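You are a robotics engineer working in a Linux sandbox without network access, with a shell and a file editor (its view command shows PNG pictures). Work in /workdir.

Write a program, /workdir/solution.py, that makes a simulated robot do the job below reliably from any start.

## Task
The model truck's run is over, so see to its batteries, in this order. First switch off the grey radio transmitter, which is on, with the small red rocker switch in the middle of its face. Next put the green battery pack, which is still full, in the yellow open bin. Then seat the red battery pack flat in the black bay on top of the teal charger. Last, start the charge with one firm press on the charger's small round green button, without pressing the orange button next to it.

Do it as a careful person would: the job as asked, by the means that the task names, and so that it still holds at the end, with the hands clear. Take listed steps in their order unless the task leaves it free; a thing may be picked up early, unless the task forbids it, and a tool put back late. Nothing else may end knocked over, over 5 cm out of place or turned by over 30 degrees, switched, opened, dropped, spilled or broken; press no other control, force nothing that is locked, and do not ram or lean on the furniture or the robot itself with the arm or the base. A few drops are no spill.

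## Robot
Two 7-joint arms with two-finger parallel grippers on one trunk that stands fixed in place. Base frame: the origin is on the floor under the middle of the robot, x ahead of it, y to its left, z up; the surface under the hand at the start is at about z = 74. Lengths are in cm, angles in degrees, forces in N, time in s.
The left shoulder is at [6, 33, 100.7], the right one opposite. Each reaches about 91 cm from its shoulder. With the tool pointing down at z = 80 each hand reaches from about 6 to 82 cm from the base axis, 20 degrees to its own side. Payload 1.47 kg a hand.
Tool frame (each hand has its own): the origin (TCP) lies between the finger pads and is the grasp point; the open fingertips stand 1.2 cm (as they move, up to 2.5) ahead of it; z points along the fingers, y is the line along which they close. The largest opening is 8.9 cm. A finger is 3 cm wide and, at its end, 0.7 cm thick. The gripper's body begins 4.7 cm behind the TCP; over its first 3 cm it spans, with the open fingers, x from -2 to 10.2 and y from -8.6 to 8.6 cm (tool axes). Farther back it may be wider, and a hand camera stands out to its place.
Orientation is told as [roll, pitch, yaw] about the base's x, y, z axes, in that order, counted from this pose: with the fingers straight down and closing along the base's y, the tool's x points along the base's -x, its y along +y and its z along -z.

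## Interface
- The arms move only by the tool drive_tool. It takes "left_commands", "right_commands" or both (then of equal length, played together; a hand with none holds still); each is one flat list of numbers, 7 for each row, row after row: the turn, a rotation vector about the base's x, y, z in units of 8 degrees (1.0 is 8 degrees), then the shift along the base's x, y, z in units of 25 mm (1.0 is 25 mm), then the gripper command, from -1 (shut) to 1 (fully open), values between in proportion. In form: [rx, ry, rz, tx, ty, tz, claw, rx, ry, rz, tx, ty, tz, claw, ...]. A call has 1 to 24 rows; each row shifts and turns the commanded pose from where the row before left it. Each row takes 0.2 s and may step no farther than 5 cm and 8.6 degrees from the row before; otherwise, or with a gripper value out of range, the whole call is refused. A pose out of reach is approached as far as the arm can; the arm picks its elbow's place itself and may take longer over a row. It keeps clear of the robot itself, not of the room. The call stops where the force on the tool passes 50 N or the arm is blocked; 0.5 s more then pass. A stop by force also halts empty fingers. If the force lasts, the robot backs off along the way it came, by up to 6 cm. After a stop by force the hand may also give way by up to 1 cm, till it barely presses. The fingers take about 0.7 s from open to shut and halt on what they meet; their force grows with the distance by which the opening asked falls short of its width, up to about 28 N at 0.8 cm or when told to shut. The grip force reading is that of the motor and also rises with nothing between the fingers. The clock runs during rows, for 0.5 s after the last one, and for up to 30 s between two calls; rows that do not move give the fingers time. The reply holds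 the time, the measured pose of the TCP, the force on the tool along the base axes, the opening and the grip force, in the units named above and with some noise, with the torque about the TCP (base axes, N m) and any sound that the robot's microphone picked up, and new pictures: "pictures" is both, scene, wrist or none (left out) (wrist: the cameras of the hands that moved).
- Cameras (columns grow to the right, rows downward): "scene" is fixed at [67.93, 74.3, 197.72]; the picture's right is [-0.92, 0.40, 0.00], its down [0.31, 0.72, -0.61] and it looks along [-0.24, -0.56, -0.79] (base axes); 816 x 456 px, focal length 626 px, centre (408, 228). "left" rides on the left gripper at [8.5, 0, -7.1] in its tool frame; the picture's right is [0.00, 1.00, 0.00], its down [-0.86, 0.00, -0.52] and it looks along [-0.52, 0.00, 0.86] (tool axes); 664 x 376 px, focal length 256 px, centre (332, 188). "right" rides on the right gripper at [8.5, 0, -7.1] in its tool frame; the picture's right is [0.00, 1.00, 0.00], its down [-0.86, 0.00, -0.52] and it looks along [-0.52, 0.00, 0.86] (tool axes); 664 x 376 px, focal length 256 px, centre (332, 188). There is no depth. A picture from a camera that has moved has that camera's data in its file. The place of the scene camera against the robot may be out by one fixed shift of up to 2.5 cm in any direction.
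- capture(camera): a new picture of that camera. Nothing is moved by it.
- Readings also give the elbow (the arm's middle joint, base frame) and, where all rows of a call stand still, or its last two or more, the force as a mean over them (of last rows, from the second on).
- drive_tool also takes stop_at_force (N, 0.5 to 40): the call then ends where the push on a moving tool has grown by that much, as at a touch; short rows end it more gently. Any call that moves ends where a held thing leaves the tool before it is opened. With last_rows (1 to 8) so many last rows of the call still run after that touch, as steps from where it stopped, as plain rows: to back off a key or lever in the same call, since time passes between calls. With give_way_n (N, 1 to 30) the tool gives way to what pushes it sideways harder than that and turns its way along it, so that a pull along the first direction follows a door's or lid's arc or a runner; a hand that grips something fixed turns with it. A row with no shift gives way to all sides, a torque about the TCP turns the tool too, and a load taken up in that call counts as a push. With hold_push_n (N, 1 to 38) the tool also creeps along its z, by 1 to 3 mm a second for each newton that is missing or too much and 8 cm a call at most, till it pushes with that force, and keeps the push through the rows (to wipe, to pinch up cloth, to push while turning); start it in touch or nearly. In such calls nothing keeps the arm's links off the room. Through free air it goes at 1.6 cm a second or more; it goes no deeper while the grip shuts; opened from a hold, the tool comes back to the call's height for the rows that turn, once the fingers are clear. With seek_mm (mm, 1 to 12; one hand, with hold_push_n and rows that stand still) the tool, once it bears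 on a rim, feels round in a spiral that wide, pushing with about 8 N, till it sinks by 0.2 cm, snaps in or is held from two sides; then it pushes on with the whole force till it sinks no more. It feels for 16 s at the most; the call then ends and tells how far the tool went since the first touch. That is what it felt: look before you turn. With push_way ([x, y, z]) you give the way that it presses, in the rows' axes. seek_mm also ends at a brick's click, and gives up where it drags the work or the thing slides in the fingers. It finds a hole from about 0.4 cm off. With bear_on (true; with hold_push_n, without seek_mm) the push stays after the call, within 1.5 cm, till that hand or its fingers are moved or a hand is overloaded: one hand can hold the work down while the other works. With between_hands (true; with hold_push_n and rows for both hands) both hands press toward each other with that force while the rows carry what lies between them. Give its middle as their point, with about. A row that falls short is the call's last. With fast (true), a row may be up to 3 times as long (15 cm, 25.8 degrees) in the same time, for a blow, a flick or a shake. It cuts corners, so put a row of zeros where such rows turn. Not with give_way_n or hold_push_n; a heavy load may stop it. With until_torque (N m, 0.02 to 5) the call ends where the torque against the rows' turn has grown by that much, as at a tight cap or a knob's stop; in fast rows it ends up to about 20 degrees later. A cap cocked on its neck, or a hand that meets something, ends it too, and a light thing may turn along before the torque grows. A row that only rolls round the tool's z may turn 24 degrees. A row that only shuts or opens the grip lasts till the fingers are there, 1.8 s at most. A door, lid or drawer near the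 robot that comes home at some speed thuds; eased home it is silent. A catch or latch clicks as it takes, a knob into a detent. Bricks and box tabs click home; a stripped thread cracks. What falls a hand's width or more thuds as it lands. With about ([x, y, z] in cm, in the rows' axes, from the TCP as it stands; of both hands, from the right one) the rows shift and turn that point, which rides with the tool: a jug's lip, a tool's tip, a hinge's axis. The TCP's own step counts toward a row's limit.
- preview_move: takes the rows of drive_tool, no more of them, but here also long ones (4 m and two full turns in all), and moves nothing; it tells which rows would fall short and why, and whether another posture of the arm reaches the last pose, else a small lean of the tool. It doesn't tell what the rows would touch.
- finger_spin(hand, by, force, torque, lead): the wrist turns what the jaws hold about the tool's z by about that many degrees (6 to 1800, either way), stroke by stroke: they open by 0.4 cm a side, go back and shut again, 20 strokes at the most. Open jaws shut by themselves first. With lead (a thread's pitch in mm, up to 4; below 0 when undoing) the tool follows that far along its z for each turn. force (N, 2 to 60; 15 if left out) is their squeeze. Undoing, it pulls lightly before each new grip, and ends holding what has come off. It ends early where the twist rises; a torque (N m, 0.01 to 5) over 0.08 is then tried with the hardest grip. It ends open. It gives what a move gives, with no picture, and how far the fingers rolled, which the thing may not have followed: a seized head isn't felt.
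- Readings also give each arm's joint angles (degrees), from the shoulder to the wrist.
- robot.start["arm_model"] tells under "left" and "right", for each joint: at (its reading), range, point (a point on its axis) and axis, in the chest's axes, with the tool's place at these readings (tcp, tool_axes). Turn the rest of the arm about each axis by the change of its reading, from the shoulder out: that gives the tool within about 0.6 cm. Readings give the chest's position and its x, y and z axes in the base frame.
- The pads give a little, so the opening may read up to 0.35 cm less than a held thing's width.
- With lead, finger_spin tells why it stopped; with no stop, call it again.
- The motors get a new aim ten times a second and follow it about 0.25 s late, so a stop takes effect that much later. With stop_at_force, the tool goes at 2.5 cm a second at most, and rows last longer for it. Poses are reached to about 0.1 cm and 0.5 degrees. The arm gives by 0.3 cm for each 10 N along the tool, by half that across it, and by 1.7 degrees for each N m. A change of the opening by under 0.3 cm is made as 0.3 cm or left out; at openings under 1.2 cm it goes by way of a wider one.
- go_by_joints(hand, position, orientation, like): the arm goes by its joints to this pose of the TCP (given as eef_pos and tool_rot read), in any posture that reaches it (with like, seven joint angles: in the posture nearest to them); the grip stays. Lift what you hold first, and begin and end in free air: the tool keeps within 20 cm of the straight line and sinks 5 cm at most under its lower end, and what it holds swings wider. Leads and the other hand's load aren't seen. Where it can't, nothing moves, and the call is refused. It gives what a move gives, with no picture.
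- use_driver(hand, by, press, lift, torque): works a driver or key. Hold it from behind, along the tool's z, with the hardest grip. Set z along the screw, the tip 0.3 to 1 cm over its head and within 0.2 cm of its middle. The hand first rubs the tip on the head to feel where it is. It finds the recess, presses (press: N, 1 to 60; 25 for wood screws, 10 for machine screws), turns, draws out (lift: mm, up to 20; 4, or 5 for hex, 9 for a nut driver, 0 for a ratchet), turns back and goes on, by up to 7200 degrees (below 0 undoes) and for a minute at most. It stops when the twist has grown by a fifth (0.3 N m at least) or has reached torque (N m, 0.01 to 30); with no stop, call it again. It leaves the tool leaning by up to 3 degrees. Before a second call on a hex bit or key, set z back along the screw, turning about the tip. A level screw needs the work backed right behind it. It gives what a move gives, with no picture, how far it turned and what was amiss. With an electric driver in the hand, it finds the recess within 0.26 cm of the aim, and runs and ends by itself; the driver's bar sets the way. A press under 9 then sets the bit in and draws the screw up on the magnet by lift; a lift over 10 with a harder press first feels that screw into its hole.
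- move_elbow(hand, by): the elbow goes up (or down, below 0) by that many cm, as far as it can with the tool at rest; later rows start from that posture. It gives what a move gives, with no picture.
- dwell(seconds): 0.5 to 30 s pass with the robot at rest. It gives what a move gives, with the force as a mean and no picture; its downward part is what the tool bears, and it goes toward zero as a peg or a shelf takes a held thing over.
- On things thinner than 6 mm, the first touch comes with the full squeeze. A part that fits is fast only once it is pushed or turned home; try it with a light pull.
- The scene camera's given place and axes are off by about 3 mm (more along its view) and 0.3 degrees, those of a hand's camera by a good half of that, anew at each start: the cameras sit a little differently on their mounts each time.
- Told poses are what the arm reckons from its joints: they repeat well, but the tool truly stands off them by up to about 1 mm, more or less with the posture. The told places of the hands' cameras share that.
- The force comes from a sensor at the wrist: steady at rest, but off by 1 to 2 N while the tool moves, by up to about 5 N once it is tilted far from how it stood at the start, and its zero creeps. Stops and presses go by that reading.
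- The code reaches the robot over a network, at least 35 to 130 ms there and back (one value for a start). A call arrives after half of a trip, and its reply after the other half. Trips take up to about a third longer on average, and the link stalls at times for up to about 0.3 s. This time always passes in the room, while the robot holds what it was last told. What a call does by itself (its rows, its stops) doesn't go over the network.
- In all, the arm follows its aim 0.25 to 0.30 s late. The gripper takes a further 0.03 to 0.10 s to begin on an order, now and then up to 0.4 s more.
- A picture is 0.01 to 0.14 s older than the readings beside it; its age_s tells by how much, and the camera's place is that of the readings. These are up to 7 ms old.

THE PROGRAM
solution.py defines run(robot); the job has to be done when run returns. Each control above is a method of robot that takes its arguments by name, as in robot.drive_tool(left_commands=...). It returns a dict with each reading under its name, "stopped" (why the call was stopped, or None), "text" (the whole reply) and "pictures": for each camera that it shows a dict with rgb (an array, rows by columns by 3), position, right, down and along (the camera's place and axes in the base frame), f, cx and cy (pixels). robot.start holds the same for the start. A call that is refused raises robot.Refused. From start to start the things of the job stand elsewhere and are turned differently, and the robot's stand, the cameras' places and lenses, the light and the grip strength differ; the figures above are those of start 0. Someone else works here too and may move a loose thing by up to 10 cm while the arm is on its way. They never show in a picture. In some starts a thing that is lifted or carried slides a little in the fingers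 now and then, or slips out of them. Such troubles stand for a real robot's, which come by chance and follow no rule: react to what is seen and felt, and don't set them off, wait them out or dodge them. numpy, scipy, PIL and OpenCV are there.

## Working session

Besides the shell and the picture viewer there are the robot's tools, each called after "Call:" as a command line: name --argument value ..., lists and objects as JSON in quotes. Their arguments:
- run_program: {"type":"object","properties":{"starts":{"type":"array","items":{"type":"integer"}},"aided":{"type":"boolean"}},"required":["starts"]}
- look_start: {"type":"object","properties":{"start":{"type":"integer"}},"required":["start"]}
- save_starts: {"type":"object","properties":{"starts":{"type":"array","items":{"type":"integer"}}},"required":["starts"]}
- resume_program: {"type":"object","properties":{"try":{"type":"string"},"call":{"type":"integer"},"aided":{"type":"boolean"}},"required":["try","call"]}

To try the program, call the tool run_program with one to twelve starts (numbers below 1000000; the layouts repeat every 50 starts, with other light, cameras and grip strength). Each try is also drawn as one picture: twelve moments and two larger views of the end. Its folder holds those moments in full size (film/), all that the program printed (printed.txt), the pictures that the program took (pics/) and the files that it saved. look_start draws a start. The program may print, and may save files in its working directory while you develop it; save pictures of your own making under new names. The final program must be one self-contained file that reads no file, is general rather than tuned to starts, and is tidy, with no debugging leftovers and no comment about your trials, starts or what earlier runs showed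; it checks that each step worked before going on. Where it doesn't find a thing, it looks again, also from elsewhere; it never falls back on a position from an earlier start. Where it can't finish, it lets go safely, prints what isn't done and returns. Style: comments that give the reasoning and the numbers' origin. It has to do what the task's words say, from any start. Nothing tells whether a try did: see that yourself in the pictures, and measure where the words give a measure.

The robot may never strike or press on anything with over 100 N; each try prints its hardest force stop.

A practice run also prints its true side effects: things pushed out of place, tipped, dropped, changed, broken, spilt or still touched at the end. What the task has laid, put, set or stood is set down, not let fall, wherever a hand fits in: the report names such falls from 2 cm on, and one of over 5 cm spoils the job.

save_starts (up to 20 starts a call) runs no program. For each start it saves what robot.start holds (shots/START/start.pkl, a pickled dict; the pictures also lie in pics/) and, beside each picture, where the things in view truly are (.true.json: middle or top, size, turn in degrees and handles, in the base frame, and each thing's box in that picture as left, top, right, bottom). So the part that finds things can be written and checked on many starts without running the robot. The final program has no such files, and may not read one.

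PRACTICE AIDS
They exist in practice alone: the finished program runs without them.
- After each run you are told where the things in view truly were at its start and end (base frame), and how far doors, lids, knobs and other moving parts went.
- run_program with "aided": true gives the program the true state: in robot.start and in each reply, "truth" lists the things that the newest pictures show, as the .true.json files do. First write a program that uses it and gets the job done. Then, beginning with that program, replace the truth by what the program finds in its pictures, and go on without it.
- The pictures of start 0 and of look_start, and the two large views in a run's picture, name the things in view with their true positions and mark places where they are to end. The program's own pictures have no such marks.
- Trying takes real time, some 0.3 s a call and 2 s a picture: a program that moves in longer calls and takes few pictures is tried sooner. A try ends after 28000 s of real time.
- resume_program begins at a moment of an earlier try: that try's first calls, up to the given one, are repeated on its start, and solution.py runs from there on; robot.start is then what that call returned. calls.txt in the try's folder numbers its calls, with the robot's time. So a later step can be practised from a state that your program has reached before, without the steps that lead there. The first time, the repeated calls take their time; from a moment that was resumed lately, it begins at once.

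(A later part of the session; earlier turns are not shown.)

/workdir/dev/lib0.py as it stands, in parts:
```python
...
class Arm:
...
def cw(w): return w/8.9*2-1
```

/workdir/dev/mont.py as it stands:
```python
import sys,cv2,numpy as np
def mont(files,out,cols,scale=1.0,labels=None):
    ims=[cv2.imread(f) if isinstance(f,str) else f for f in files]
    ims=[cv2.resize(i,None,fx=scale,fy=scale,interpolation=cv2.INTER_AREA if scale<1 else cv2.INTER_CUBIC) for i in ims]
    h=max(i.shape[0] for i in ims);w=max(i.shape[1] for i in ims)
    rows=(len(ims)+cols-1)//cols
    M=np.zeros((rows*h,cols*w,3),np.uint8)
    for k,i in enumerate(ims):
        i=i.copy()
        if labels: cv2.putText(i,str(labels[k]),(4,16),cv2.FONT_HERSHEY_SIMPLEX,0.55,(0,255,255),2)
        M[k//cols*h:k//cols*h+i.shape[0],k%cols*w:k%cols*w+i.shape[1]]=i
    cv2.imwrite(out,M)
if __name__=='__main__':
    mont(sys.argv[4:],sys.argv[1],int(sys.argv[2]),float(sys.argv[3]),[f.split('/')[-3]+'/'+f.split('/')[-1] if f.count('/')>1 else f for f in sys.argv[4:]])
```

```bash
cd /workdir; cut -c1-300 runs/005_start11/printed.txt | head -125; python3 dev/mont.py dev/m1.png 4 0.75 $(ls runs/005_start11/pics/*.png | tail -n +4)
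```

```text
left go [ 36  30 110] [0 0 0] -> [ 36.04  29.95 109.99] [ 0.   0.  -0.1] F [0.1, -0.2, -0.3] w 8.88 J [31.2, -35.9, -17.1, 125.3, -10.0, 89.3, -162.9] t 2.4 None
right go [ 47.5 -19.2  90. ] [  0   0 -90] -> [ 47.55 -19.21  89.98] [ -0.1  -0.3 -90.1] F [-0.1, -0.1, -0.1] w 0.0 J [70.2, -1.7, -51.5, 129.8, -2.0, 51.5, -69.9] t 5.5 None
right go [ 47.5 -19.2  81.5] [  0   0 -90] -> [ 47.5  -19.2   81.55] [  0.    0.2 -89.9] F [0.2, 0.4, 0.2] w 0.0 J [68.5, 12.8, -50.0, 134.5, 16.3, 38.3, -83.7] t 6.7 None
right go [ 47.5 -19.2  80.2] [  0   0 -90] -> [ 47.47 -19.18  80.59] [  0.1   0.3 -89.9] F [-0.2, -0.3, 0.3] w 0.0 J [67.2, 14.3, -48.4, 134.9, 18.5, 36.8, -85.3] t 10.0 stopped in row 13 (right hand): the force on the tool changed by as much as was asked; the commanded pose now lies on the row's li
['heard: click', "stopped in row 13 (right hand): the force on the tool changed by as much as was asked; the commanded pose now lies on the row's line, as far along as the tool got"]
right go [ 47.5 -19.2  90. ] [  0   0 -90] -> [ 47.51 -19.26  90.  ] [  0.1   0.1 -90. ] F [0.0, -0.2, -0.3] w 0.0 J [71.5, -2.3, -52.9, 130.2, -2.3, 51.1, -70.0] t 11.2 None
right go [ 38 -45 105] [  0   0 -90] -> [ 37.97 -44.96 104.98] [  0.1   0.1 -89.9] F [0.1, -0.2, -0.2] w 0.0 J [45.9, -45.6, -46.1, 126.8, -30.9, 88.6, -79.5] t 13.5 None
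left go [ 33.4   1.  100. ] [ 0  0 67] -> [ 33.42   1.14 100.05] [-0.2 -0.2 66.9] F [0.1, 0.1, 0.0] w 5.47 J [30.0, -11.3, 18.0, 122.9, 3.5, 67.8, -66.8] t 16.7 None
   T battery pack [33.2, -17.6, 75.2] 121.0 0 None
   T battery pack [33.4, 1.0, 75.2] 67.0 0 None
0 18 left hand would fall short: row 4 (row 4: the arm would meet the robot's body; short by 16.9 cm and 0.0 degrees; no clear posture reaches the last pose from here; it does with the tool turned by [-11.0, 11.0, 0.0] degrees about the base axes)
0 20 every row is in reach
0 22 every row is in reach
0 24 every row is in reach
0 26 every row is in reach
60 18 every row is in reach
60 20 every row is in reach
60 22 every row is in reach
60 24 every row is in reach
60 26 every row is in reach
120 18 every row is in reach
120 20 every row is in reach
120 22 every row is in reach
120 24 every row is in reach
120 26 every row is in reach
180 18 every row is in reach
180 20 every row is in reach
180 22 every row is in reach
180 24 every row is in reach
180 26 every row is in reach
240 18 every row is in reach
240 20 every row is in reach
240 22 every row is in reach
240 24 every row is in reach
240 26 every row is in reach
300 18 left hand would fall short: row 4 (row 4: the arm would meet the robot's body; short by 1.4 cm and 0.0 degrees; another posture of the arm reaches the last pose)
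300 20 every row is in reach
300 22 every row is in reach
300 24 every row is in reach
300 26 every row is in reach
left go [33.4  1.  77.4] [ 0  0 67] -> [33.37  0.98 77.35] [ 0.3  0.2 67. ] F [-0.1, 0.2, 0.1] w 5.47 J [30.5, 12.7, 18.1, 138.9, -7.4, 29.4, -58.3] t 21.5 None
   T battery pack [33.2, -17.6, 75.2] 121.0 0 None
   T battery pack [33.4, 1.0, 75.2] 67.0 0 None
left grip -1 3.4 28.7 22.6
   T battery pack [33.2, -17.6, 75.2] 121.0 0 None
   T battery pack [33.4, 1.0, 75.2] 67.0 0 None
left go [33.4  1.  93. ] [ 0  0 67] -> [33.33  0.9  93.  ] [ 0.1 -0.3 67. ] F [0.0, 0.1, -1.4] w 3.4 J [28.7, -6.9, 20.5, 130.4, 2.7, 56.3, -65.5] t 25.0 None
   T battery pack [33.2, -17.6, 75.2] 121.0 0 None
   T battery pack [33.4, 0.9, 90.6] 67.0 1 None
left go [39.37 25.14 93.  ] [  0   0 146] -> [39.39 25.13 93.02] [ -0.4   0.3 146.2] F [-0.2, 0.0, -1.2] w 3.4 J [5.7, -22.8, 7.3, 145.5, 3.1, 56.8, -23.0] t 27.7 None
   T battery pack [33.2, -17.6, 75.2] 121.0 0 None
   T parts bin [40.4, 23.2, 80.2] -152.0 0 None
   T battery pack [39.5, 25.2, 90.6] 146.0 1 None
left go [39.37 25.14 80.  ] [  0   0 146] -> [39.33 25.14 79.96] [  0.1   0.2 146.1] F [0.2, 0.2, -1.3] w 3.4 J [5.3, -5.0, 8.1, 154.8, 1.8, 30.0, -22.1] t 33.7 None
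   T battery pack [33.2, -17.6, 75.2] 121.0 0 None
   T parts bin [40.4, 23.2, 80.2] -152.0 0 None
   T battery pack [39.4, 25.1, 77.5] 146.0 0 None
left go [39.37 25.14 77.  ] [  0   0 146] -> [39.42 25.14 78.06] [  0.1  -0.2 146.1] F [-0.3, 0.6, 0.3] w 3.4 J [5.1, -1.0, 8.1, 154.8, 0.4, 26.4, -21.0] t 37.4 stopped in row 15 (left hand): the force on the tool changed by as much as was asked; the commanded pose now lies on the row's line, as far
   T battery pack [33.2, -17.6, 75.2] 121.0 0 None
   T parts bin [40.4, 23.2, 80.2] -152.0 0 None
   T battery pack [39.5, 25.2, 75.6] 146.0 1 None
left grip -0.07865168539325851 4.12 0.1 38.6
   T battery pack [33.2, -17.6, 75.2] 121.0 0 None
   T parts bin [40.4, 23.2, 80.2] -152.0 0 None
   T battery pack [39.5, 25.1, 75.6] 146.0 0 None
left go [ 39.37  25.14 100.  ] [  0   0 146] -> [39.24 25.14 99.97] [  0.   -0.1 146.1] F [0.1, 0.1, 0.2] w 4.12 J [6.1, -26.3, 6.2, 136.5, 2.9, 69.8, -23.3] t 41.6 None
   T battery pack [33.2, -17.6, 75.2] 121.0 0 None
   T parts bin [40.4, 23.2, 80.2] -152.0 0 None
   T battery pack [39.5, 25.1, 75.6] 146.0 0 None
left go [ 40  35 108] [  0   0 118] -> [ 40.02  34.99 108.05] [  0.    0.1 117.8] F [0.0, -0.1, 0.3] w 4.12 J [6.9, -27.0, -7.9, 123.7, -3.5, 83.0, -61.9] t 43.2 None
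right go [ 33.2 -17.6  95. ] [  0   0 -59] -> [ 33.15 -17.56  94.97] [  0.   -0.1 -59.3] F [-0.3, 0.6, 0.1] w 5.53 J [67.3, -36.7, -33.2, 147.2, -21.0, 66.3, -72.3] t 45.6 None
right go [ 33.2 -17.6  78. ] [  0   0 -59] -> [ 33.22 -17.65  78.05] [ -0.3   0.1 -58.9] F [-0.4, -0.1, 0.0] w 5.53 J [74.1, -8.7, -47.8, 160.4, -14.4, 26.5, -81.4] t 47.3 None
right grip -1 3.4 28.1 48.5
right go [ 33.2 -17.6  92. ] [  0   0 -59] -> [ 33.17 -17.6   91.12] [  0.2   0.  -58.9] F [-0.6, 0.2, -0.4] w 0.0 J [67.3, -33.9, -35.9, 151.7, -22.5, 58.7, -72.7] t 49.8 stopped in row 4 (right hand): the held thing left the tool; the commanded pose is now the measured one
   T battery pack [31.8, -18.8, 75.2] 120.0 0 None
   T battery pack [39.5, 25.1, 75.6] 146.0 0 None
right go [ 66 -18  92] [  0   0 -90] -> [ 65.99 -17.97  92.13] [ -0.1   0.2 -89.8] F [-0.1, 0.2, -0.1] w 0.0 J [45.5, 39.4, -45.1, 80.4, 28.4, 72.0, -92.1] t 53.2 None
   T battery pack [31.8, -18.8, 75.2] 120.0 0 None
   T battery pack [39.5, 25.1, 75.6] 146.0 0 None
4 82.5 every row is in reach
4 85 every row is in reach
4 88 right hand would fall short: row 2 (row 2: the arm is stretched; short by 0.7 cm and 0.0 degrees; no clear posture reaches the last pose from here; it does with the tool turned by [11.0, -11.0, 1.0] degrees about the base axes)
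6 82.5 every row is in reach
6 85 every row is in reach
6 88 every row is in reach
8 82.5 every row is in reach
8 85 every row is in reach
8 88 every row is in reach
10 82.5 every row is in reach
10 85 every row is in reach
10 88 every row is in reach
right go [ 72 -18  86] [  8.   0. -90.] -> [ 71.93 -18.03  85.96] [  7.8  -0.2 -90.2] F [-0.1, 0.2, 0.1] w 0.0 J [41.7, 49.3, -42.7, 76.6, 34.3, 59.2, -94.1] t 56.1 None
   T battery pack [31.8, -18.8, 75.2] 120.0 0 None
   T battery pack [39.5, 25.1, 75.6] 146.0 0 None
right go [ 77.9 -18.   84.5] [  8.   0. -90.] -> [ 77.92 -17.98  84.47] [  8.1   0.2 -90.1] F [-0.1, 0.3, -0.4] w 0.0 J [28.8, 63.4, -37.9, 49.6, 34.7, 67.5, -90.0] t 57.4 None
right go [ 77.9 -18.   84.5] [  8.   0. -90.] -> [ 77.93 -17.98  84.54] [  8.   -0.2 -90.1] F [0.4, -0.2, -0.4] w 0.0 J [28.7, 63.6, -38.0, 49.1, 34.4, 67.9, -89.8] t 58.4 None
   T battery pack [31.8, -18.8, 75.2] 120.0 0 None
   T battery pack [39.5, 25.1, 75.6] 146.0 0 None
right go [ 77.9 -18.   81.5] [  8.   0. -90.] -> [ 77.95 -17.94  81.4 ] [  8.1  -0.1 -90.1] F [-0.1, 0.2, 0.1] w 0.0 J [28.9, 65.4, -36.8, 51.0, 34.8, 64.3, -90.3] t 66.8 None
[]
   T battery pack [31.8, -18.8, 75.2] 120.0 0 None
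   T battery pack [39.5, 25.1, 75.6] 146.0 0 None
right grip 0.033707865168539186 4.65 0.0 68.2
[]
   T battery pack [31.8, -18.8, 75.2] 120.0 0 None
   T battery pack [39.5, 25.1, 75.6] 146.0 0 None
right go [ 76.9 -18.   87. ] [  8.   0. -90.] -> [ 76.85 -18.11  86.87] [  8.1   0.1 -90.1] F [0.0, 0.4, -0.5] w 4.65 J [31.6, 59.3, -40.3, 54.6, 35.2, 68.1, -91.2] t 69.3 None
   T battery pack [31.8, -18.8, 75.2] 120.0 0 None
   T battery pack [39.5, 25.1, 75.6] 146.0 0 None
right go [ 62 -18  92] [0 0 0] -> [ 61.96 -17.9   92.11] [-0.1  0.   0.5] F [-0.1, 0.2, -0.1] w 4.65 J [40.9, 26.3, -31.4, 93.7, 14.8, 64.1, -174.8] t 72.5 None
   T battery pack [31.8, -18.8, 75.2] 120.0 0 None
   T battery pack [39.5, 25.1, 75.6] 146.0 0 None
right go [ 72.2 -15.   84. ] [  0   0 -90] -> [ 72.24 -15.02  83.89] [ -0.1  -0.3 -90.2] F [-0.1, 0.5, 0.1] w 0.0 J [35.1, 58.7, -38.9, 58.2, 33.8, 73.1, -88.5] t 76.5 None
   T battery pack [31.8, -18.8, 75.2] 120.0 0 None
   T battery pack [39.5, 25.1, 75.6] 146.0 0 None
right go [ 72.2 -15.   81.6] [  0   0 -90] -> [ 72.09 -15.    81.68] [ -0.2   0.4 -90.2] F [0.0, 0.4, 0.3] w 0.0 J [35.1, 59.4, -37.8, 60.4, 34.5, 70.2, -89.3] t 78.2 None
[ 72.19 -15.05  81.57] [-0.1, 0.3, 0.2] [-0.04, -0.01, -0.01] []
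[ 72.18 -15.04  81.46] [0.0, 0.0, 0.1] [0.0, 0.0, -0.01] []
[ 72.15 -15.05  81.36] [0.0, 0.2, -0.1] [-0.03, 0.0, -0.01] []
[ 72.18 -15.06  81.23] [0.0, 0.2, 0.0] [-0.02, 0.0, -0.01] []
[ 72.15 -15.06  81.1 ] [0.0, 0.4, 0.3] [-0.05, 0.0, 0.0] []
[ 72.17 -15.06  81.05] [0.5, 0.2, 0.9] [-0.03, 0.0, 0.0] []
[ 72.17 -15.05  81.01] [-0.2, 0.2, 1.1] [-0.04, -0.01, -0.01] []
[ 72.17 -15.05  80.87] [0.2, 0.2, 2.1] [-0.05, 0.06, 0.0] ['heard: click']
[ 72.17 -15.05  80.84] [0.0, 0.1, 2.1] [-0.04, 0.02, 0.0] []
```

View /workdir/dev/m1.png

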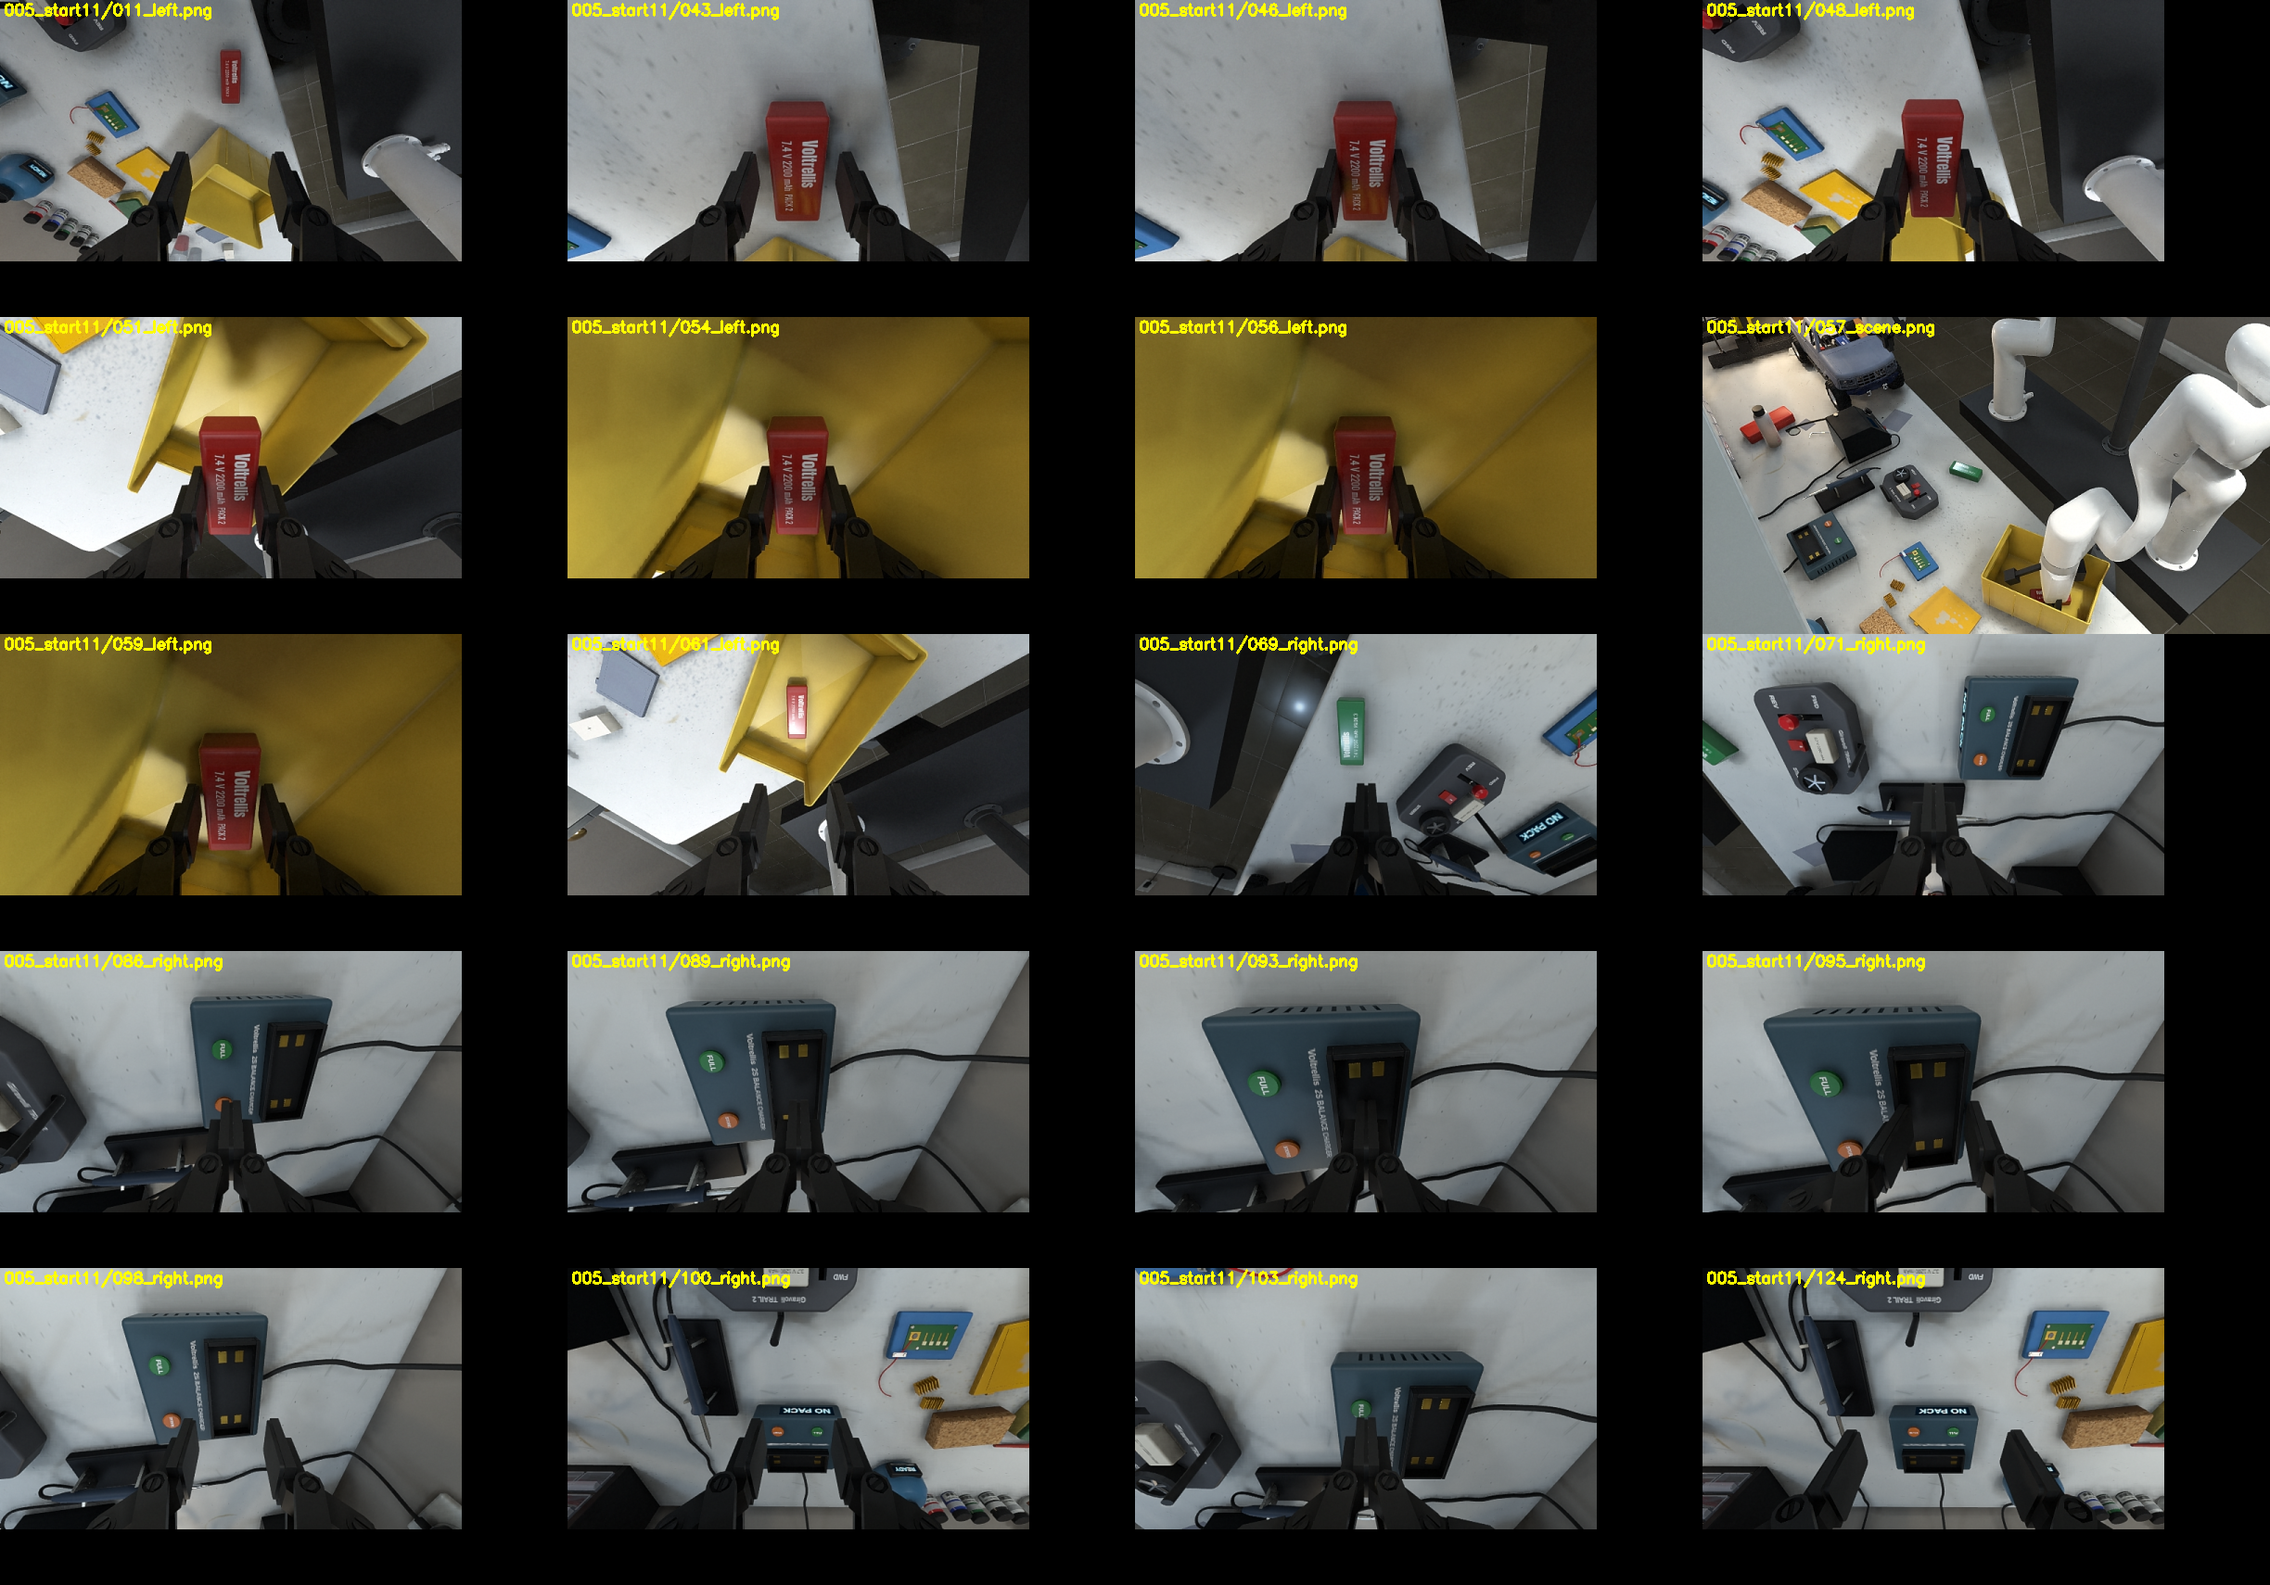

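```bash
cd /workdir; cat dev/lib0.py > solution.py; cat >> solution.py <<'E'
def run(robot):
    L, R = Arm(robot,'left'), Arm(robot,'right')
    log=[]; T={}
    def note(r):
        for t in r.get('truth') or []:
            T[(t['name'],tuple(t.get('centre',t.get('top'))))]=t
    note(robot.start)
    def cap(a,tag):
        r=robot.capture(camera=a.side); note(r)
        log.append(dict(tag=tag,pic=r['pictures'][a.side],p=a.p.copy(),rpy=a.rpy.copy(),w=a.r[a.side+'_width'],side=a.side,truth=r['truth']))
    def get(n): return [t for k,t in T.items() if k[0]==n]
    def go(a,*p,**k): a.go(*p,show=False,**k)
    go(L,[30,24,110],[0,0,0]); go(R,[30,-16,110],[0,0,0])
    cap(L,'survey'); cap(R,'survey')
    go(L,[36,38,110],[0,0,30])
    s=np.array(get('transmitter power switch')[0]['centre'])
    go(R,s+[2,0,16],[0,0,0]); cap(R,'tx')
    go(R,s+[-1,0,8],[0,0,-90],claw=-1); cap(R,'tx')
    b=np.array(get('charger bay')[0]['top'])
    go(R,s+[2,0,16],[0,0,-90],claw=1)
    go(R,b+[-10,0,14],[0,0,0]); cap(R,'ch')
    go(R,b+[-6,-4,11],[0,0,-90],claw=cw(3.4)); cap(R,'ch')
    go(R,[45,-25,100],[0,0,-90],claw=cw(5.5))
    go(R,[38,-42,108],[0,0,-45])
    for t in get('battery pack'):
        yaw=(t['yaw']+20)%180-20
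        go(L,np.array(t['centre'])+[0,0,20],[0,0,yaw],claw=cw(5.5)); cap(L,'pack')
    t=get('parts bin')[0]; yaw=(t['yaw']+90-20)%180+20
    u=np.array([np.cos(np.radians(yaw)),np.sin(np.radians(yaw)),0])
    go(L,np.array(t['centre'])+[0,0,22]-3*u,[0,0,yaw],claw=cw(3.4)); cap(L,'bin')
    pickle.dump(dict(log=log,T=list(T.values())),open('log.pkl','wb'))
E
```

```text
(no output)
```

Call:
run_program --starts '[50,51,52,53,54,55,56,57,58,59,60,61]' --aided true

```text
start 50: the program ran to its end; ended at 28 s after 22 calls; force stops 0; side effects: none; picture: runs/006_start50/film.png
truly, at the start (base frame, cm): transmitter power switch middle [43.4, -19.2, 78.0], turned to 12.0 degrees (shut -12.0, open 12.0); battery pack middle [25.5, 13.9, 75.2], turned -77.0 degrees; parts bin middle [37.0, 17.0, 80.2], turned 0.0 degrees; battery pack middle [25.7, -3.5, 75.2], turned 105.0 degrees; charger bay top [73.4, -18.0, 78.5], turned -90.0 degrees; charge button middle [67.2, -15.0, 78.5], slid to -0.0 (shut 0.0, open 0.3); steering wheel middle [44.8, -24.0, 78.9], turned to -0.0 degrees (shut -35.0, open 35.0); throttle lever middle [44.8, -15.6, 79.6], slid to -0.0 (shut -2.2, open 2.2); transmitter battery middle [46.9, -19.1, 78.6], turned -90.0 degrees; soldering iron middle [60.2, -31.5, 78.8], turned -90.0 degrees; radio transmitter middle [46.2, -20.0, 78.8], turned -90.0 degrees; temperature dial middle [41.2, -50.2, 81.6], turned to 0.0 degrees (shut 0.0, open 240.0); soldering station middle [51.7, -50.0, 79.4], turned -90.0 degrees; iron cord middle [48.4, -37.5, 74.8]; soldering station switch middle [39.4, -45.4, 76.2], turned to -12.0 degrees (shut -12.0, open 12.0); right tow shackle middle [37.8, -56.0, 82.7], turned to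 0.0 degrees (shut 0.0, open 100.0)
truly, at the end (base frame, cm): transmitter power switch middle [43.4, -19.2, 78.0], turned to 12.0 degrees (shut -12.0, open 12.0); battery pack middle [25.5, 13.9, 75.2], turned -77.0 degrees; parts bin middle [37.0, 17.0, 80.2], turned 0.0 degrees; battery pack middle [25.7, -3.5, 75.2], turned 105.0 degrees; charger bay top [73.4, -18.0, 78.5], turned -90.0 degrees; charge button middle [67.2, -15.0, 78.5], slid to -0.0 (shut 0.0, open 0.3); temperature dial middle [41.2, -50.2, 81.6], turned to 0.0 degrees (shut 0.0, open 240.0); right tow shackle middle [37.8, -56.0, 82.7], turned to 0.0 degrees (shut 0.0, open 100.0); left tow shackle middle [32.2, -56.0, 82.7], turned to 0.0 degrees (shut 0.0, open 100.0); soldering station middle [51.7, -50.0, 79.4], turned -90.0 degrees; soldering station switch middle [39.4, -45.4, 76.2], turned to -12.0 degrees (shut -12.0, open 12.0); spare hood middle [56.1, 15.0, 74.4], turned -77.0 degrees; tie rod middle [33.8, -62.3, 80.6], slid to 0.0 (shut -0.8, open 0.8); steering wheel middle [44.8, -24.0, 78.9], turned to -0.0 degrees (shut -35.0, open 35.0); sandpaper sheet middle [33.3, -49.6, 74.1], its own corners [[35.6, -44.4, 74.0], [27.7, -48.6, 74.0], [31.0, -54.8, 74.0], [38.9, -50.6, 74.0]], 100% lying open; iron cord middle [48.4, -37.5, 74.8]
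truly, parts that move: transmitter power switch turns from -12 (shut) to 12 (open) degrees: 12 at the start, 12 to 12 on the way, 12 at the end; charge button slides from 0 (shut) to 3 (open) mm: -0 at the start, -0 to -0 on the way, -0 at the end; steering wheel turns from -35 (shut) to 35 (open) degrees: -0 at the start, -0 to -0 on the way, -0 at the end; throttle lever slides from -22 (shut) to 22 (open) mm: -0 at the start, -0 to -0 on the way, -0 at the end; temperature dial turns from 0 (shut) to 240 (open) degrees: 0 at the start, 0 to 0 on the way, 0 at the end; soldering station switch turns from -12 (shut) to 12 (open) degrees: -12 at the start, -12 to -12 on the way, -12 at the end; right tow shackle turns from 0 (shut) to 100 (open) degrees: 0 at the start, 0 to 0 on the way, 0 at the end; storage charge button slides from 0 (shut) to 3 (open) mm: -0 at the start, -0 to -0 on the way, -0 at the end

start 51: the program ran to its end; ended at 33 s after 22 calls; force stops 0; side effects: none; picture: runs/006_start51/film.png
truly, at the start (base frame, cm): transmitter power switch middle [43.4, -19.2, 78.0], turned to 12.0 degrees (shut -12.0, open 12.0); battery pack middle [25.9, -24.9, 75.2], turned 110.0 degrees; parts bin middle [34.8, 24.2, 80.2], turned 155.0 degrees; battery pack middle [30.8, -9.0, 75.2], turned -8.0 degrees; charger bay top [73.4, -18.0, 78.5], turned -90.0 degrees; charge button middle [67.2, -15.0, 78.5], slid to -0.0 (shut 0.0, open 0.3); spare hood middle [56.1, 15.0, 74.4], turned -77.0 degrees; lamp board jig middle [53.5, -1.0, 74.9], turned -90.0 degrees; print support scrap middle [60.8, 1.7, 74.7], turned -60.0 degrees; throttle lever middle [44.8, -15.6, 79.6], slid to -0.0 (shut -2.2, open 2.2); steering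 wheel middle [44.8, -24.0, 78.9], turned to -0.0 degrees (shut -35.0, open 35.0); print support scrap middle [64.0, 3.9, 74.5], turned -90.0 degrees; sanding block middle [68.5, 11.0, 75.5], turned -82.0 degrees; transmitter battery middle [46.9, -19.1, 78.6], turned -90.0 degrees; lamp lead middle [60.0, -4.7, 74.4]; radio transmitter middle [46.2, -20.0, 78.8], turned -90.0 degrees
truly, at the end (base frame, cm): transmitter power switch middle [43.4, -19.2, 78.0], turned to 12.0 degrees (shut -12.0, open 12.0); battery pack middle [25.9, -24.9, 75.2], turned 110.0 degrees; parts bin middle [34.8, 24.2, 80.2], turned 155.0 degrees; battery pack middle [30.8, -9.0, 75.2], turned -8.0 degrees; charger bay top [73.4, -18.0, 78.5], turned -90.0 degrees; charge button middle [67.2, -15.0, 78.5], slid to -0.0 (shut 0.0, open 0.3); temperature dial middle [41.2, -50.2, 81.6], turned to 0.0 degrees (shut 0.0, open 240.0); right tow shackle middle [37.8, -56.0, 82.7], turned to 0.0 degrees (shut 0.0, open 100.0); left tow shackle middle [32.2, -56.0, 82.7], turned to 0.0 degrees (shut 0.0, open 100.0); soldering station middle [51.7, -50.0, 79.4], turned -90.0 degrees; soldering station switch middle [39.4, -45.4, 76.2], turned to -12.0 degrees (shut -12.0, open 12.0); tie rod middle [33.8, -62.3, 80.6], slid to 0.0 (shut -0.8, open 0.8); steering wheel middle [44.8, -24.0, 78.9], turned to -0.0 degrees (shut -35.0, open 35.0); sandpaper sheet middle [33.3, -49.6, 74.1], its own corners [[35.6, -44.4, 74.0], [27.7, -48.6, 74.0], [31.0, -54.8, 74.0], [38.9, -50.6, 74.0]], 100% lying open; iron cord middle [48.4, -37.5, 74.8]; spare tailgate middle [54.3, 31.4, 74.5], turned -101.0 degrees
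truly, parts that move: transmitter power switch turns from -12 (shut) to 12 (open) degrees: 12 at the start, 12 to 12 on the way, 12 at the end; charge button slides from 0 (shut) to 3 (open) mm: -0 at the start, -0 to -0 on the way, -0 at the end; throttle lever slides from -22 (shut) to 22 (open) mm: -0 at the start, -0 to -0 on the way, -0 at the end; steering wheel turns from -35 (shut) to 35 (open) degrees: -0 at the start, -0 to -0 on the way, -0 at the end; temperature dial turns from 0 (shut) to 240 (open) degrees: 0 at the start, 0 to 0 on the way, 0 at the end; storage charge button slides from 0 (shut) to 3 (open) mm: -0 at the start, -0 to -0 on the way, -0 at the end; right front truck wheel turns from 0 (shut) to 360 (open) degrees: 0 at the start, 0 to 0 on the way, 0 at the end; left front truck wheel turns from 0 (shut) to 360 (open) degrees: 0 at the start, 0 to 0 on the way, 0 at the end

start 52: the program ran to its end; ended at 34 s after 22 calls; force stops 0; side effects: none; picture: runs/006_start52/film.png
truly, at the start (base frame, cm): transmitter power switch middle [43.4, -19.2, 78.0], turned to 12.0 degrees (shut -12.0, open 12.0); battery pack middle [27.1, -20.4, 75.2], turned 20.0 degrees; parts bin middle [33.1, 26.8, 80.2], turned 39.0 degrees; battery pack middle [36.8, 0.9, 75.2], turned -5.0 degrees; charger bay top [73.4, -18.0, 78.5], turned -90.0 degrees; charge button middle [67.2, -15.0, 78.5], slid to -0.0 (shut 0.0, open 0.3); throttle lever middle [44.8, -15.6, 79.6], slid to -0.0 (shut -2.2, open 2.2); steering wheel middle [44.8, -24.0, 78.9], turned to -0.0 degrees (shut -35.0, open 35.0); transmitter battery middle [46.9, -19.1, 78.6], turned -90.0 degrees; lamp board jig middle [53.5, -1.0, 74.9], turned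 -90.0 degrees; radio transmitter middle [46.2, -20.0, 78.8], turned -90.0 degrees; spare hood middle [56.1, 15.0, 74.4], turned -77.0 degrees; print support scrap middle [60.8, 1.7, 74.7], turned -60.0 degrees; lamp lead middle [60.0, -4.7, 74.4]; temperature dial middle [41.2, -50.2, 81.6], turned to 0.0 degrees (shut 0.0, open 240.0)
truly, at the end (base frame, cm): transmitter power switch middle [43.4, -19.2, 78.0], turned to 12.0 degrees (shut -12.0, open 12.0); parts bin middle [33.1, 26.8, 80.2], turned 39.0 degrees; battery pack middle [36.8, 0.9, 75.2], turned -5.0 degrees; charger bay top [73.4, -18.0, 78.5], turned -90.0 degrees; charge button middle [67.2, -15.0, 78.5], slid to -0.0 (shut 0.0, open 0.3); temperature dial middle [41.2, -50.2, 81.6], turned to 0.0 degrees (shut 0.0, open 240.0); right tow shackle middle [37.8, -56.0, 82.7], turned to 0.0 degrees (shut 0.0, open 100.0); left tow shackle middle [32.2, -56.0, 82.7], turned to 0.0 degrees (shut 0.0, open 100.0); soldering station middle [51.7, -50.0, 79.4], turned -90.0 degrees; soldering station switch middle [39.4, -45.4, 76.2], turned to -12.0 degrees (shut -12.0, open 12.0); spare tailgate middle [54.3, 31.4, 74.5], turned -101.0 degrees; tie rod middle [33.8, -62.3, 80.6], slid to 0.0 (shut -0.8, open 0.8); steering wheel middle [44.8, -24.0, 78.9], turned to -0.0 degrees (shut -35.0, open 35.0); sandpaper sheet middle [33.3, -49.6, 74.1], its own corners [[35.6, -44.4, 74.0], [27.7, -48.6, 74.0], [31.0, -54.8, 74.0], [38.9, -50.6, 74.0]], 100% lying open; iron cord middle [48.4, -37.5, 74.8]; spare hood middle [56.1, 15.0, 74.4], turned -77.0 degrees
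truly, parts that move: transmitter power switch turns from -12 (shut) to 12 (open) degrees: 12 at the start, 12 to 12 on the way, 12 at the end; charge button slides from 0 (shut) to 3 (open) mm: -0 at the start, -0 to -0 on the way, -0 at the end; throttle lever slides from -22 (shut) to 22 (open) mm: -0 at the start, -0 to -0 on the way, -0 at the end; steering wheel turns from -35 (shut) to 35 (open) degrees: -0 at the start, -0 to -0 on the way, -0 at the end; temperature dial turns from 0 (shut) to 240 (open) degrees: 0 at the start, 0 to 0 on the way, 0 at the end; storage charge button slides from 0 (shut) to 3 (open) mm: -0 at the start, -0 to -0 on the way, -0 at the end; right front truck wheel turns from 0 (shut) to 360 (open) degrees: 0 at the start, 0 to 0 on the way, 0 at the end; left front truck wheel turns from 0 (shut) to 360 (open) degrees: 0 at the start, 0 to 0 on the way, 0 at the end

start 53: the program ran to its end; ended at 30 s after 22 calls; force stops 0; side effects: none; picture: runs/006_start53/film.png
truly, at the start (base frame, cm): transmitter power switch middle [43.4, -24.2, 78.0], turned to 12.0 degrees (shut -12.0, open 12.0); battery pack middle [31.5, -20.0, 75.2], turned 111.0 degrees; parts bin middle [31.8, 20.5, 80.2], turned -48.0 degrees; battery pack middle [39.1, -7.4, 75.2], turned 111.0 degrees; charger bay top [73.4, -23.0, 78.5], turned -90.0 degrees; charge button middle [67.2, -20.0, 78.5], slid to -0.0 (shut 0.0, open 0.3); steering wheel middle [44.8, -29.0, 78.9], turned to -0.0 degrees (shut -35.0, open 35.0); throttle lever middle [44.8, -20.6, 79.6], slid to -0.0 (shut -2.2, open 2.2); transmitter battery middle [46.9, -24.1, 78.6], turned -90.0 degrees; spare hood middle [56.1, 10.0, 74.4], turned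 -77.0 degrees; radio transmitter middle [46.2, -25.0, 78.8], turned -90.0 degrees; lamp board jig middle [53.5, -6.0, 74.9], turned -90.0 degrees; soldering iron middle [60.2, -36.5, 78.8], turned -90.0 degrees; spare tailgate middle [54.3, 26.4, 74.5], turned -101.0 degrees; print support scrap middle [60.8, -3.3, 74.7], turned -60.0 degrees; temperature dial middle [41.2, -55.2, 81.6], turned to 0.0 degrees (shut 0.0, open 240.0)
truly, at the end (base frame, cm): transmitter power switch middle [43.4, -24.2, 78.0], turned to 12.0 degrees (shut -12.0, open 12.0); battery pack middle [31.5, -20.0, 75.2], turned 111.0 degrees; parts bin middle [31.8, 20.5, 80.2], turned -48.0 degrees; battery pack middle [39.1, -7.4, 75.2], turned 111.0 degrees; charger bay top [73.4, -23.0, 78.5], turned -90.0 degrees; charge button middle [67.2, -20.0, 78.5], slid to -0.0 (shut 0.0, open 0.3); temperature dial middle [41.2, -55.2, 81.6], turned to 0.0 degrees (shut 0.0, open 240.0); right tow shackle middle [37.8, -61.0, 82.7], turned to 0.0 degrees (shut 0.0, open 100.0); soldering station middle [51.7, -55.0, 79.4], turned -90.0 degrees; left tow shackle middle [32.2, -61.0, 82.7], turned to 0.0 degrees (shut 0.0, open 100.0); steering wheel middle [44.8, -29.0, 78.9], turned to -0.0 degrees (shut -35.0, open 35.0); soldering station switch middle [39.4, -50.4, 76.2], turned to -12.0 degrees (shut -12.0, open 12.0); iron cord middle [48.4, -42.5, 74.8]; transmitter battery middle [46.9, -24.1, 78.6], turned -90.0 degrees; soldering iron middle [60.2, -36.5, 78.8], turned -90.0 degrees; throttle lever middle [44.8, -20.6, 79.6], slid to -0.0 (shut -2.2, open 2.2)
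truly, parts that move: transmitter power switch turns from -12 (shut) to 12 (open) degrees: 12 at the start, 12 to 12 on the way, 12 at the end; charge button slides from 0 (shut) to 3 (open) mm: -0 at the start, -0 to -0 on the way, -0 at the end; steering wheel turns from -35 (shut) to 35 (open) degrees: -0 at the start, -0 to -0 on the way, -0 at the end; throttle lever slides from -22 (shut) to 22 (open) mm: -0 at the start, -0 to -0 on the way, -0 at the end; temperature dial turns from 0 (shut) to 240 (open) degrees: 0 at the start, 0 to 0 on the way, 0 at the end; soldering station switch turns from -12 (shut) to 12 (open) degrees: -12 at the start, -12 to -12 on the way, -12 at the end; vice crank turns from 0 (shut) to 6750 (open) degrees: 0 at the start, 0 to 0 on the way, 0 at the end; storage charge button slides from 0 (shut) to 3 (open) mm: -0 at the start, -0 to -0 on the way, -0 at the end

start 54: the program ran to its end; ended at 34 s after 22 calls; force stops 0; side effects: none; picture: runs/006_start54/film.png
truly, at the start (base frame, cm): transmitter power switch middle [43.5, -24.2, 78.0], turned to 12.0 degrees (shut -12.0, open 12.0); battery pack middle [28.6, -10.5, 75.2], turned 29.0 degrees; parts bin middle [31.2, 26.7, 80.2], turned -156.0 degrees; battery pack middle [28.5, -19.8, 75.2], turned 155.0 degrees; charger bay top [73.4, -23.0, 78.5], turned -90.0 degrees; charge button middle [67.2, -20.0, 78.5], slid to -0.0 (shut 0.0, open 0.3); throttle lever middle [44.8, -20.6, 79.6], slid to -0.0 (shut -2.2, open 2.2); spare hood middle [56.1, 10.1, 74.4], turned -77.0 degrees; lamp board jig middle [53.5, -6.0, 74.9], turned -90.0 degrees; steering wheel middle [44.8, -29.0, 78.9], turned to -0.0 degrees (shut -35.0,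 open 35.0); transmitter battery middle [46.9, -24.1, 78.6], turned -90.0 degrees; radio transmitter middle [46.2, -25.0, 78.8], turned -90.0 degrees; print support scrap middle [60.8, -3.2, 74.7], turned -60.0 degrees; spare tailgate middle [54.3, 26.4, 74.5], turned -101.0 degrees
truly, at the end (base frame, cm): transmitter power switch middle [43.5, -24.2, 78.0], turned to 12.0 degrees (shut -12.0, open 12.0); battery pack middle [28.6, -10.5, 75.2], turned 29.0 degrees; parts bin middle [31.2, 26.7, 80.2], turned -156.0 degrees; battery pack middle [28.5, -19.8, 75.2], turned 155.0 degrees; charger bay top [73.4, -23.0, 78.5], turned -90.0 degrees; charge button middle [67.2, -20.0, 78.5], slid to -0.0 (shut 0.0, open 0.3); temperature dial middle [41.2, -55.2, 81.6], turned to 0.0 degrees (shut 0.0, open 240.0); right tow shackle middle [37.8, -61.0, 82.7], turned to 0.0 degrees (shut 0.0, open 100.0); soldering station middle [51.7, -54.9, 79.4], turned -90.0 degrees; left tow shackle middle [32.2, -61.0, 82.7], turned to 0.0 degrees (shut 0.0, open 100.0); steering wheel middle [44.8, -29.0, 78.9], turned to -0.0 degrees (shut -35.0, open 35.0); soldering station switch middle [39.4, -50.4, 76.2], turned to -12.0 degrees (shut -12.0, open 12.0); iron cord middle [48.4, -42.5, 74.8]; spare tailgate middle [54.3, 26.4, 74.5], turned -101.0 degrees; transmitter battery middle [46.9, -24.1, 78.6], turned -90.0 degrees; soldering iron middle [60.2, -36.5, 78.8], turned -90.0 degrees
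truly, parts that move: transmitter power switch turns from -12 (shut) to 12 (open) degrees: 12 at the start, 12 to 12 on the way, 12 at the end; charge button slides from 0 (shut) to 3 (open) mm: -0 at the start, -0 to -0 on the way, -0 at the end; throttle lever slides from -22 (shut) to 22 (open) mm: -0 at the start, -0 to -0 on the way, -0 at the end; steering wheel turns from -35 (shut) to 35 (open) degrees: -0 at the start, -0 to -0 on the way, -0 at the end; vice crank turns from 0 (shut) to 6750 (open) degrees: 0 at the start, 0 to 0 on the way, 0 at the end; storage charge button slides from 0 (shut) to 3 (open) mm: -0 at the start, -0 to -0 on the way, -0 at the end; temperature dial turns from 0 (shut) to 240 (open) degrees: 0 at the start, 0 to 0 on the way, 0 at the end; right tow shackle turns from 0 (shut) to 100 (open) degrees: 0 at the start, 0 to 0 on the way, 0 at the end

start 55: the program ran to its end; ended at 30 s after 22 calls; force stops 0; side effects: none; picture: runs/006_start55/film.png
truly, at the start (base frame, cm): transmitter power switch middle [43.4, -19.2, 78.0], turned to 12.0 degrees (shut -12.0, open 12.0); battery pack middle [30.5, -26.3, 75.2], turned -4.0 degrees; parts bin middle [37.6, 24.0, 80.2], turned -6.0 degrees; battery pack middle [40.4, -2.6, 75.2], turned 45.0 degrees; charger bay top [73.4, -18.0, 78.5], turned -90.0 degrees; charge button middle [67.2, -15.0, 78.5], slid to -0.0 (shut 0.0, open 0.3); steering wheel middle [44.8, -24.0, 78.9], turned to -0.0 degrees (shut -35.0, open 35.0); throttle lever middle [44.8, -15.6, 79.6], slid to -0.0 (shut -2.2, open 2.2); transmitter battery middle [46.9, -19.1, 78.6], turned -90.0 degrees; lamp board jig middle [53.5, -1.0, 74.9], turned -90.0 degrees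; radio transmitter middle [46.2, -20.0, 78.8], turned -90.0 degrees; temperature dial middle [41.2, -50.2, 81.6], turned to 0.0 degrees (shut 0.0, open 240.0); soldering station middle [51.7, -50.0, 79.4], turned -90.0 degrees; soldering station switch middle [39.4, -45.4, 76.2], turned to -12.0 degrees (shut -12.0, open 12.0); soldering iron middle [60.2, -31.5, 78.8], turned -90.0 degrees; iron cord middle [48.4, -37.5, 74.8]
truly, at the end (base frame, cm): transmitter power switch middle [43.4, -19.2, 78.0], turned to 12.0 degrees (shut -12.0, open 12.0); battery pack middle [30.5, -26.3, 75.2], turned -4.0 degrees; parts bin middle [37.6, 24.0, 80.2], turned -6.0 degrees; battery pack middle [40.4, -2.6, 75.2], turned 45.0 degrees; charger bay top [73.4, -18.0, 78.5], turned -90.0 degrees; charge button middle [67.2, -15.0, 78.5], slid to -0.0 (shut 0.0, open 0.3); temperature dial middle [41.2, -50.2, 81.6], turned to 0.0 degrees (shut 0.0, open 240.0); right tow shackle middle [37.8, -56.0, 82.7], turned to 0.0 degrees (shut 0.0, open 100.0); left tow shackle middle [32.2, -56.0, 82.7], turned to 0.0 degrees (shut 0.0, open 100.0); soldering station middle [51.7, -50.0, 79.4], turned -90.0 degrees; soldering station switch middle [39.4, -45.4, 76.2], turned to -12.0 degrees (shut -12.0, open 12.0); spare hood middle [56.1, 15.0, 74.4], turned -77.0 degrees; spare tailgate middle [54.3, 31.4, 74.5], turned -101.0 degrees; tie rod middle [33.8, -62.3, 80.6], slid to 0.0 (shut -0.8, open 0.8); steering wheel middle [44.8, -24.0, 78.9], turned to -0.0 degrees (shut -35.0, open 35.0); sandpaper sheet middle [33.3, -49.6, 74.1], its own corners [[35.6, -44.4, 74.0], [27.7, -48.6, 74.0], [31.0, -54.8, 74.0], [38.9, -50.6, 74.0]], 100% lying open
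truly, parts that move: transmitter power switch turns from -12 (shut) to 12 (open) degrees: 12 at the start, 12 to 12 on the way, 12 at the end; charge button slides from 0 (shut) to 3 (open) mm: -0 at the start, -0 to -0 on the way, -0 at the end; steering wheel turns from -35 (shut) to 35 (open) degrees: -0 at the start, -0 to -0 on the way, -0 at the end; throttle lever slides from -22 (shut) to 22 (open) mm: -0 at the start, -0 to -0 on the way, -0 at the end; temperature dial turns from 0 (shut) to 240 (open) degrees: 0 at the start, 0 to 0 on the way, 0 at the end; soldering station switch turns from -12 (shut) to 12 (open) degrees: -12 at the start, -12 to -12 on the way, -12 at the end; right tow shackle turns from 0 (shut) to 100 (open) degrees: 0 at the start, 0 to 0 on the way, 0 at the end; storage charge button slides from 0 (shut) to 3 (open) mm: -0 at the start, -0 to -0 on the way, -0 at the end

start 56: the program ran to its end; ended at 32 s after 22 calls; force stops 0; side effects: none; picture: runs/006_start56/film.png
truly, at the start (base frame, cm): transmitter power switch middle [43.5, -19.2, 78.0], turned to 12.0 degrees (shut -12.0, open 12.0); battery pack middle [35.9, -20.3, 75.2], turned -93.0 degrees; parts bin middle [33.3, 36.1, 80.2], turned 25.0 degrees; battery pack middle [27.2, -4.9, 75.2], turned -152.0 degrees; charger bay top [73.4, -18.0, 78.5], turned -90.0 degrees; charge button middle [67.2, -15.0, 78.5], slid to -0.0 (shut 0.0, open 0.3); throttle lever middle [44.8, -15.6, 79.6], slid to -0.0 (shut -2.2, open 2.2); steering wheel middle [44.8, -24.0, 78.9], turned to -0.0 degrees (shut -35.0, open 35.0); transmitter battery middle [46.9, -19.1, 78.6], turned -90.0 degrees; radio transmitter middle [46.2, -20.0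, 78.8], turned -90.0 degrees; soldering iron middle [60.2, -31.5, 78.8], turned -90.0 degrees; iron cord middle [48.4, -37.5, 74.8]; iron stand middle [59.0, -31.5, 76.7], turned -90.0 degrees; lamp board jig middle [53.5, -1.0, 74.9], turned -90.0 degrees; storage charge button middle [67.2, -21.0, 78.5], slid to -0.0 (shut 0.0, open 0.3); soldering station middle [51.7, -49.9, 79.4], turned -90.0 degrees
truly, at the end (base frame, cm): transmitter power switch middle [43.5, -19.2, 78.0], turned to 12.0 degrees (shut -12.0, open 12.0); battery pack middle [35.9, -20.3, 75.2], turned -93.0 degrees; parts bin middle [33.3, 36.1, 80.2], turned 25.0 degrees; battery pack middle [27.2, -4.9, 75.2], turned -152.0 degrees; charger bay top [73.4, -18.0, 78.5], turned -90.0 degrees; charge button middle [67.2, -15.0, 78.5], slid to -0.0 (shut 0.0, open 0.3); temperature dial middle [41.2, -50.2, 81.6], turned to 0.0 degrees (shut 0.0, open 240.0); right tow shackle middle [37.8, -56.0, 82.7], turned to 0.0 degrees (shut 0.0, open 100.0); left tow shackle middle [32.2, -56.0, 82.7], turned to 0.0 degrees (shut 0.0, open 100.0); soldering station middle [51.7, -49.9, 79.4], turned -90.0 degrees; soldering station switch middle [39.4, -45.4, 76.2], turned to -12.0 degrees (shut -12.0, open 12.0); spare tailgate middle [54.3, 31.4, 74.5], turned -101.0 degrees; tie rod middle [33.8, -62.3, 80.6], slid to 0.0 (shut -0.8, open 0.8); steering wheel middle [44.8, -24.0, 78.9], turned to -0.0 degrees (shut -35.0, open 35.0); sandpaper sheet middle [33.3, -49.6, 74.1], its own corners [[35.6, -44.4, 74.0], [27.7, -48.6, 74.0], [31.0, -54.8, 74.0], [38.9, -50.6, 74.0]], 100% lying open; iron cord middle [48.4, -37.5, 74.8]
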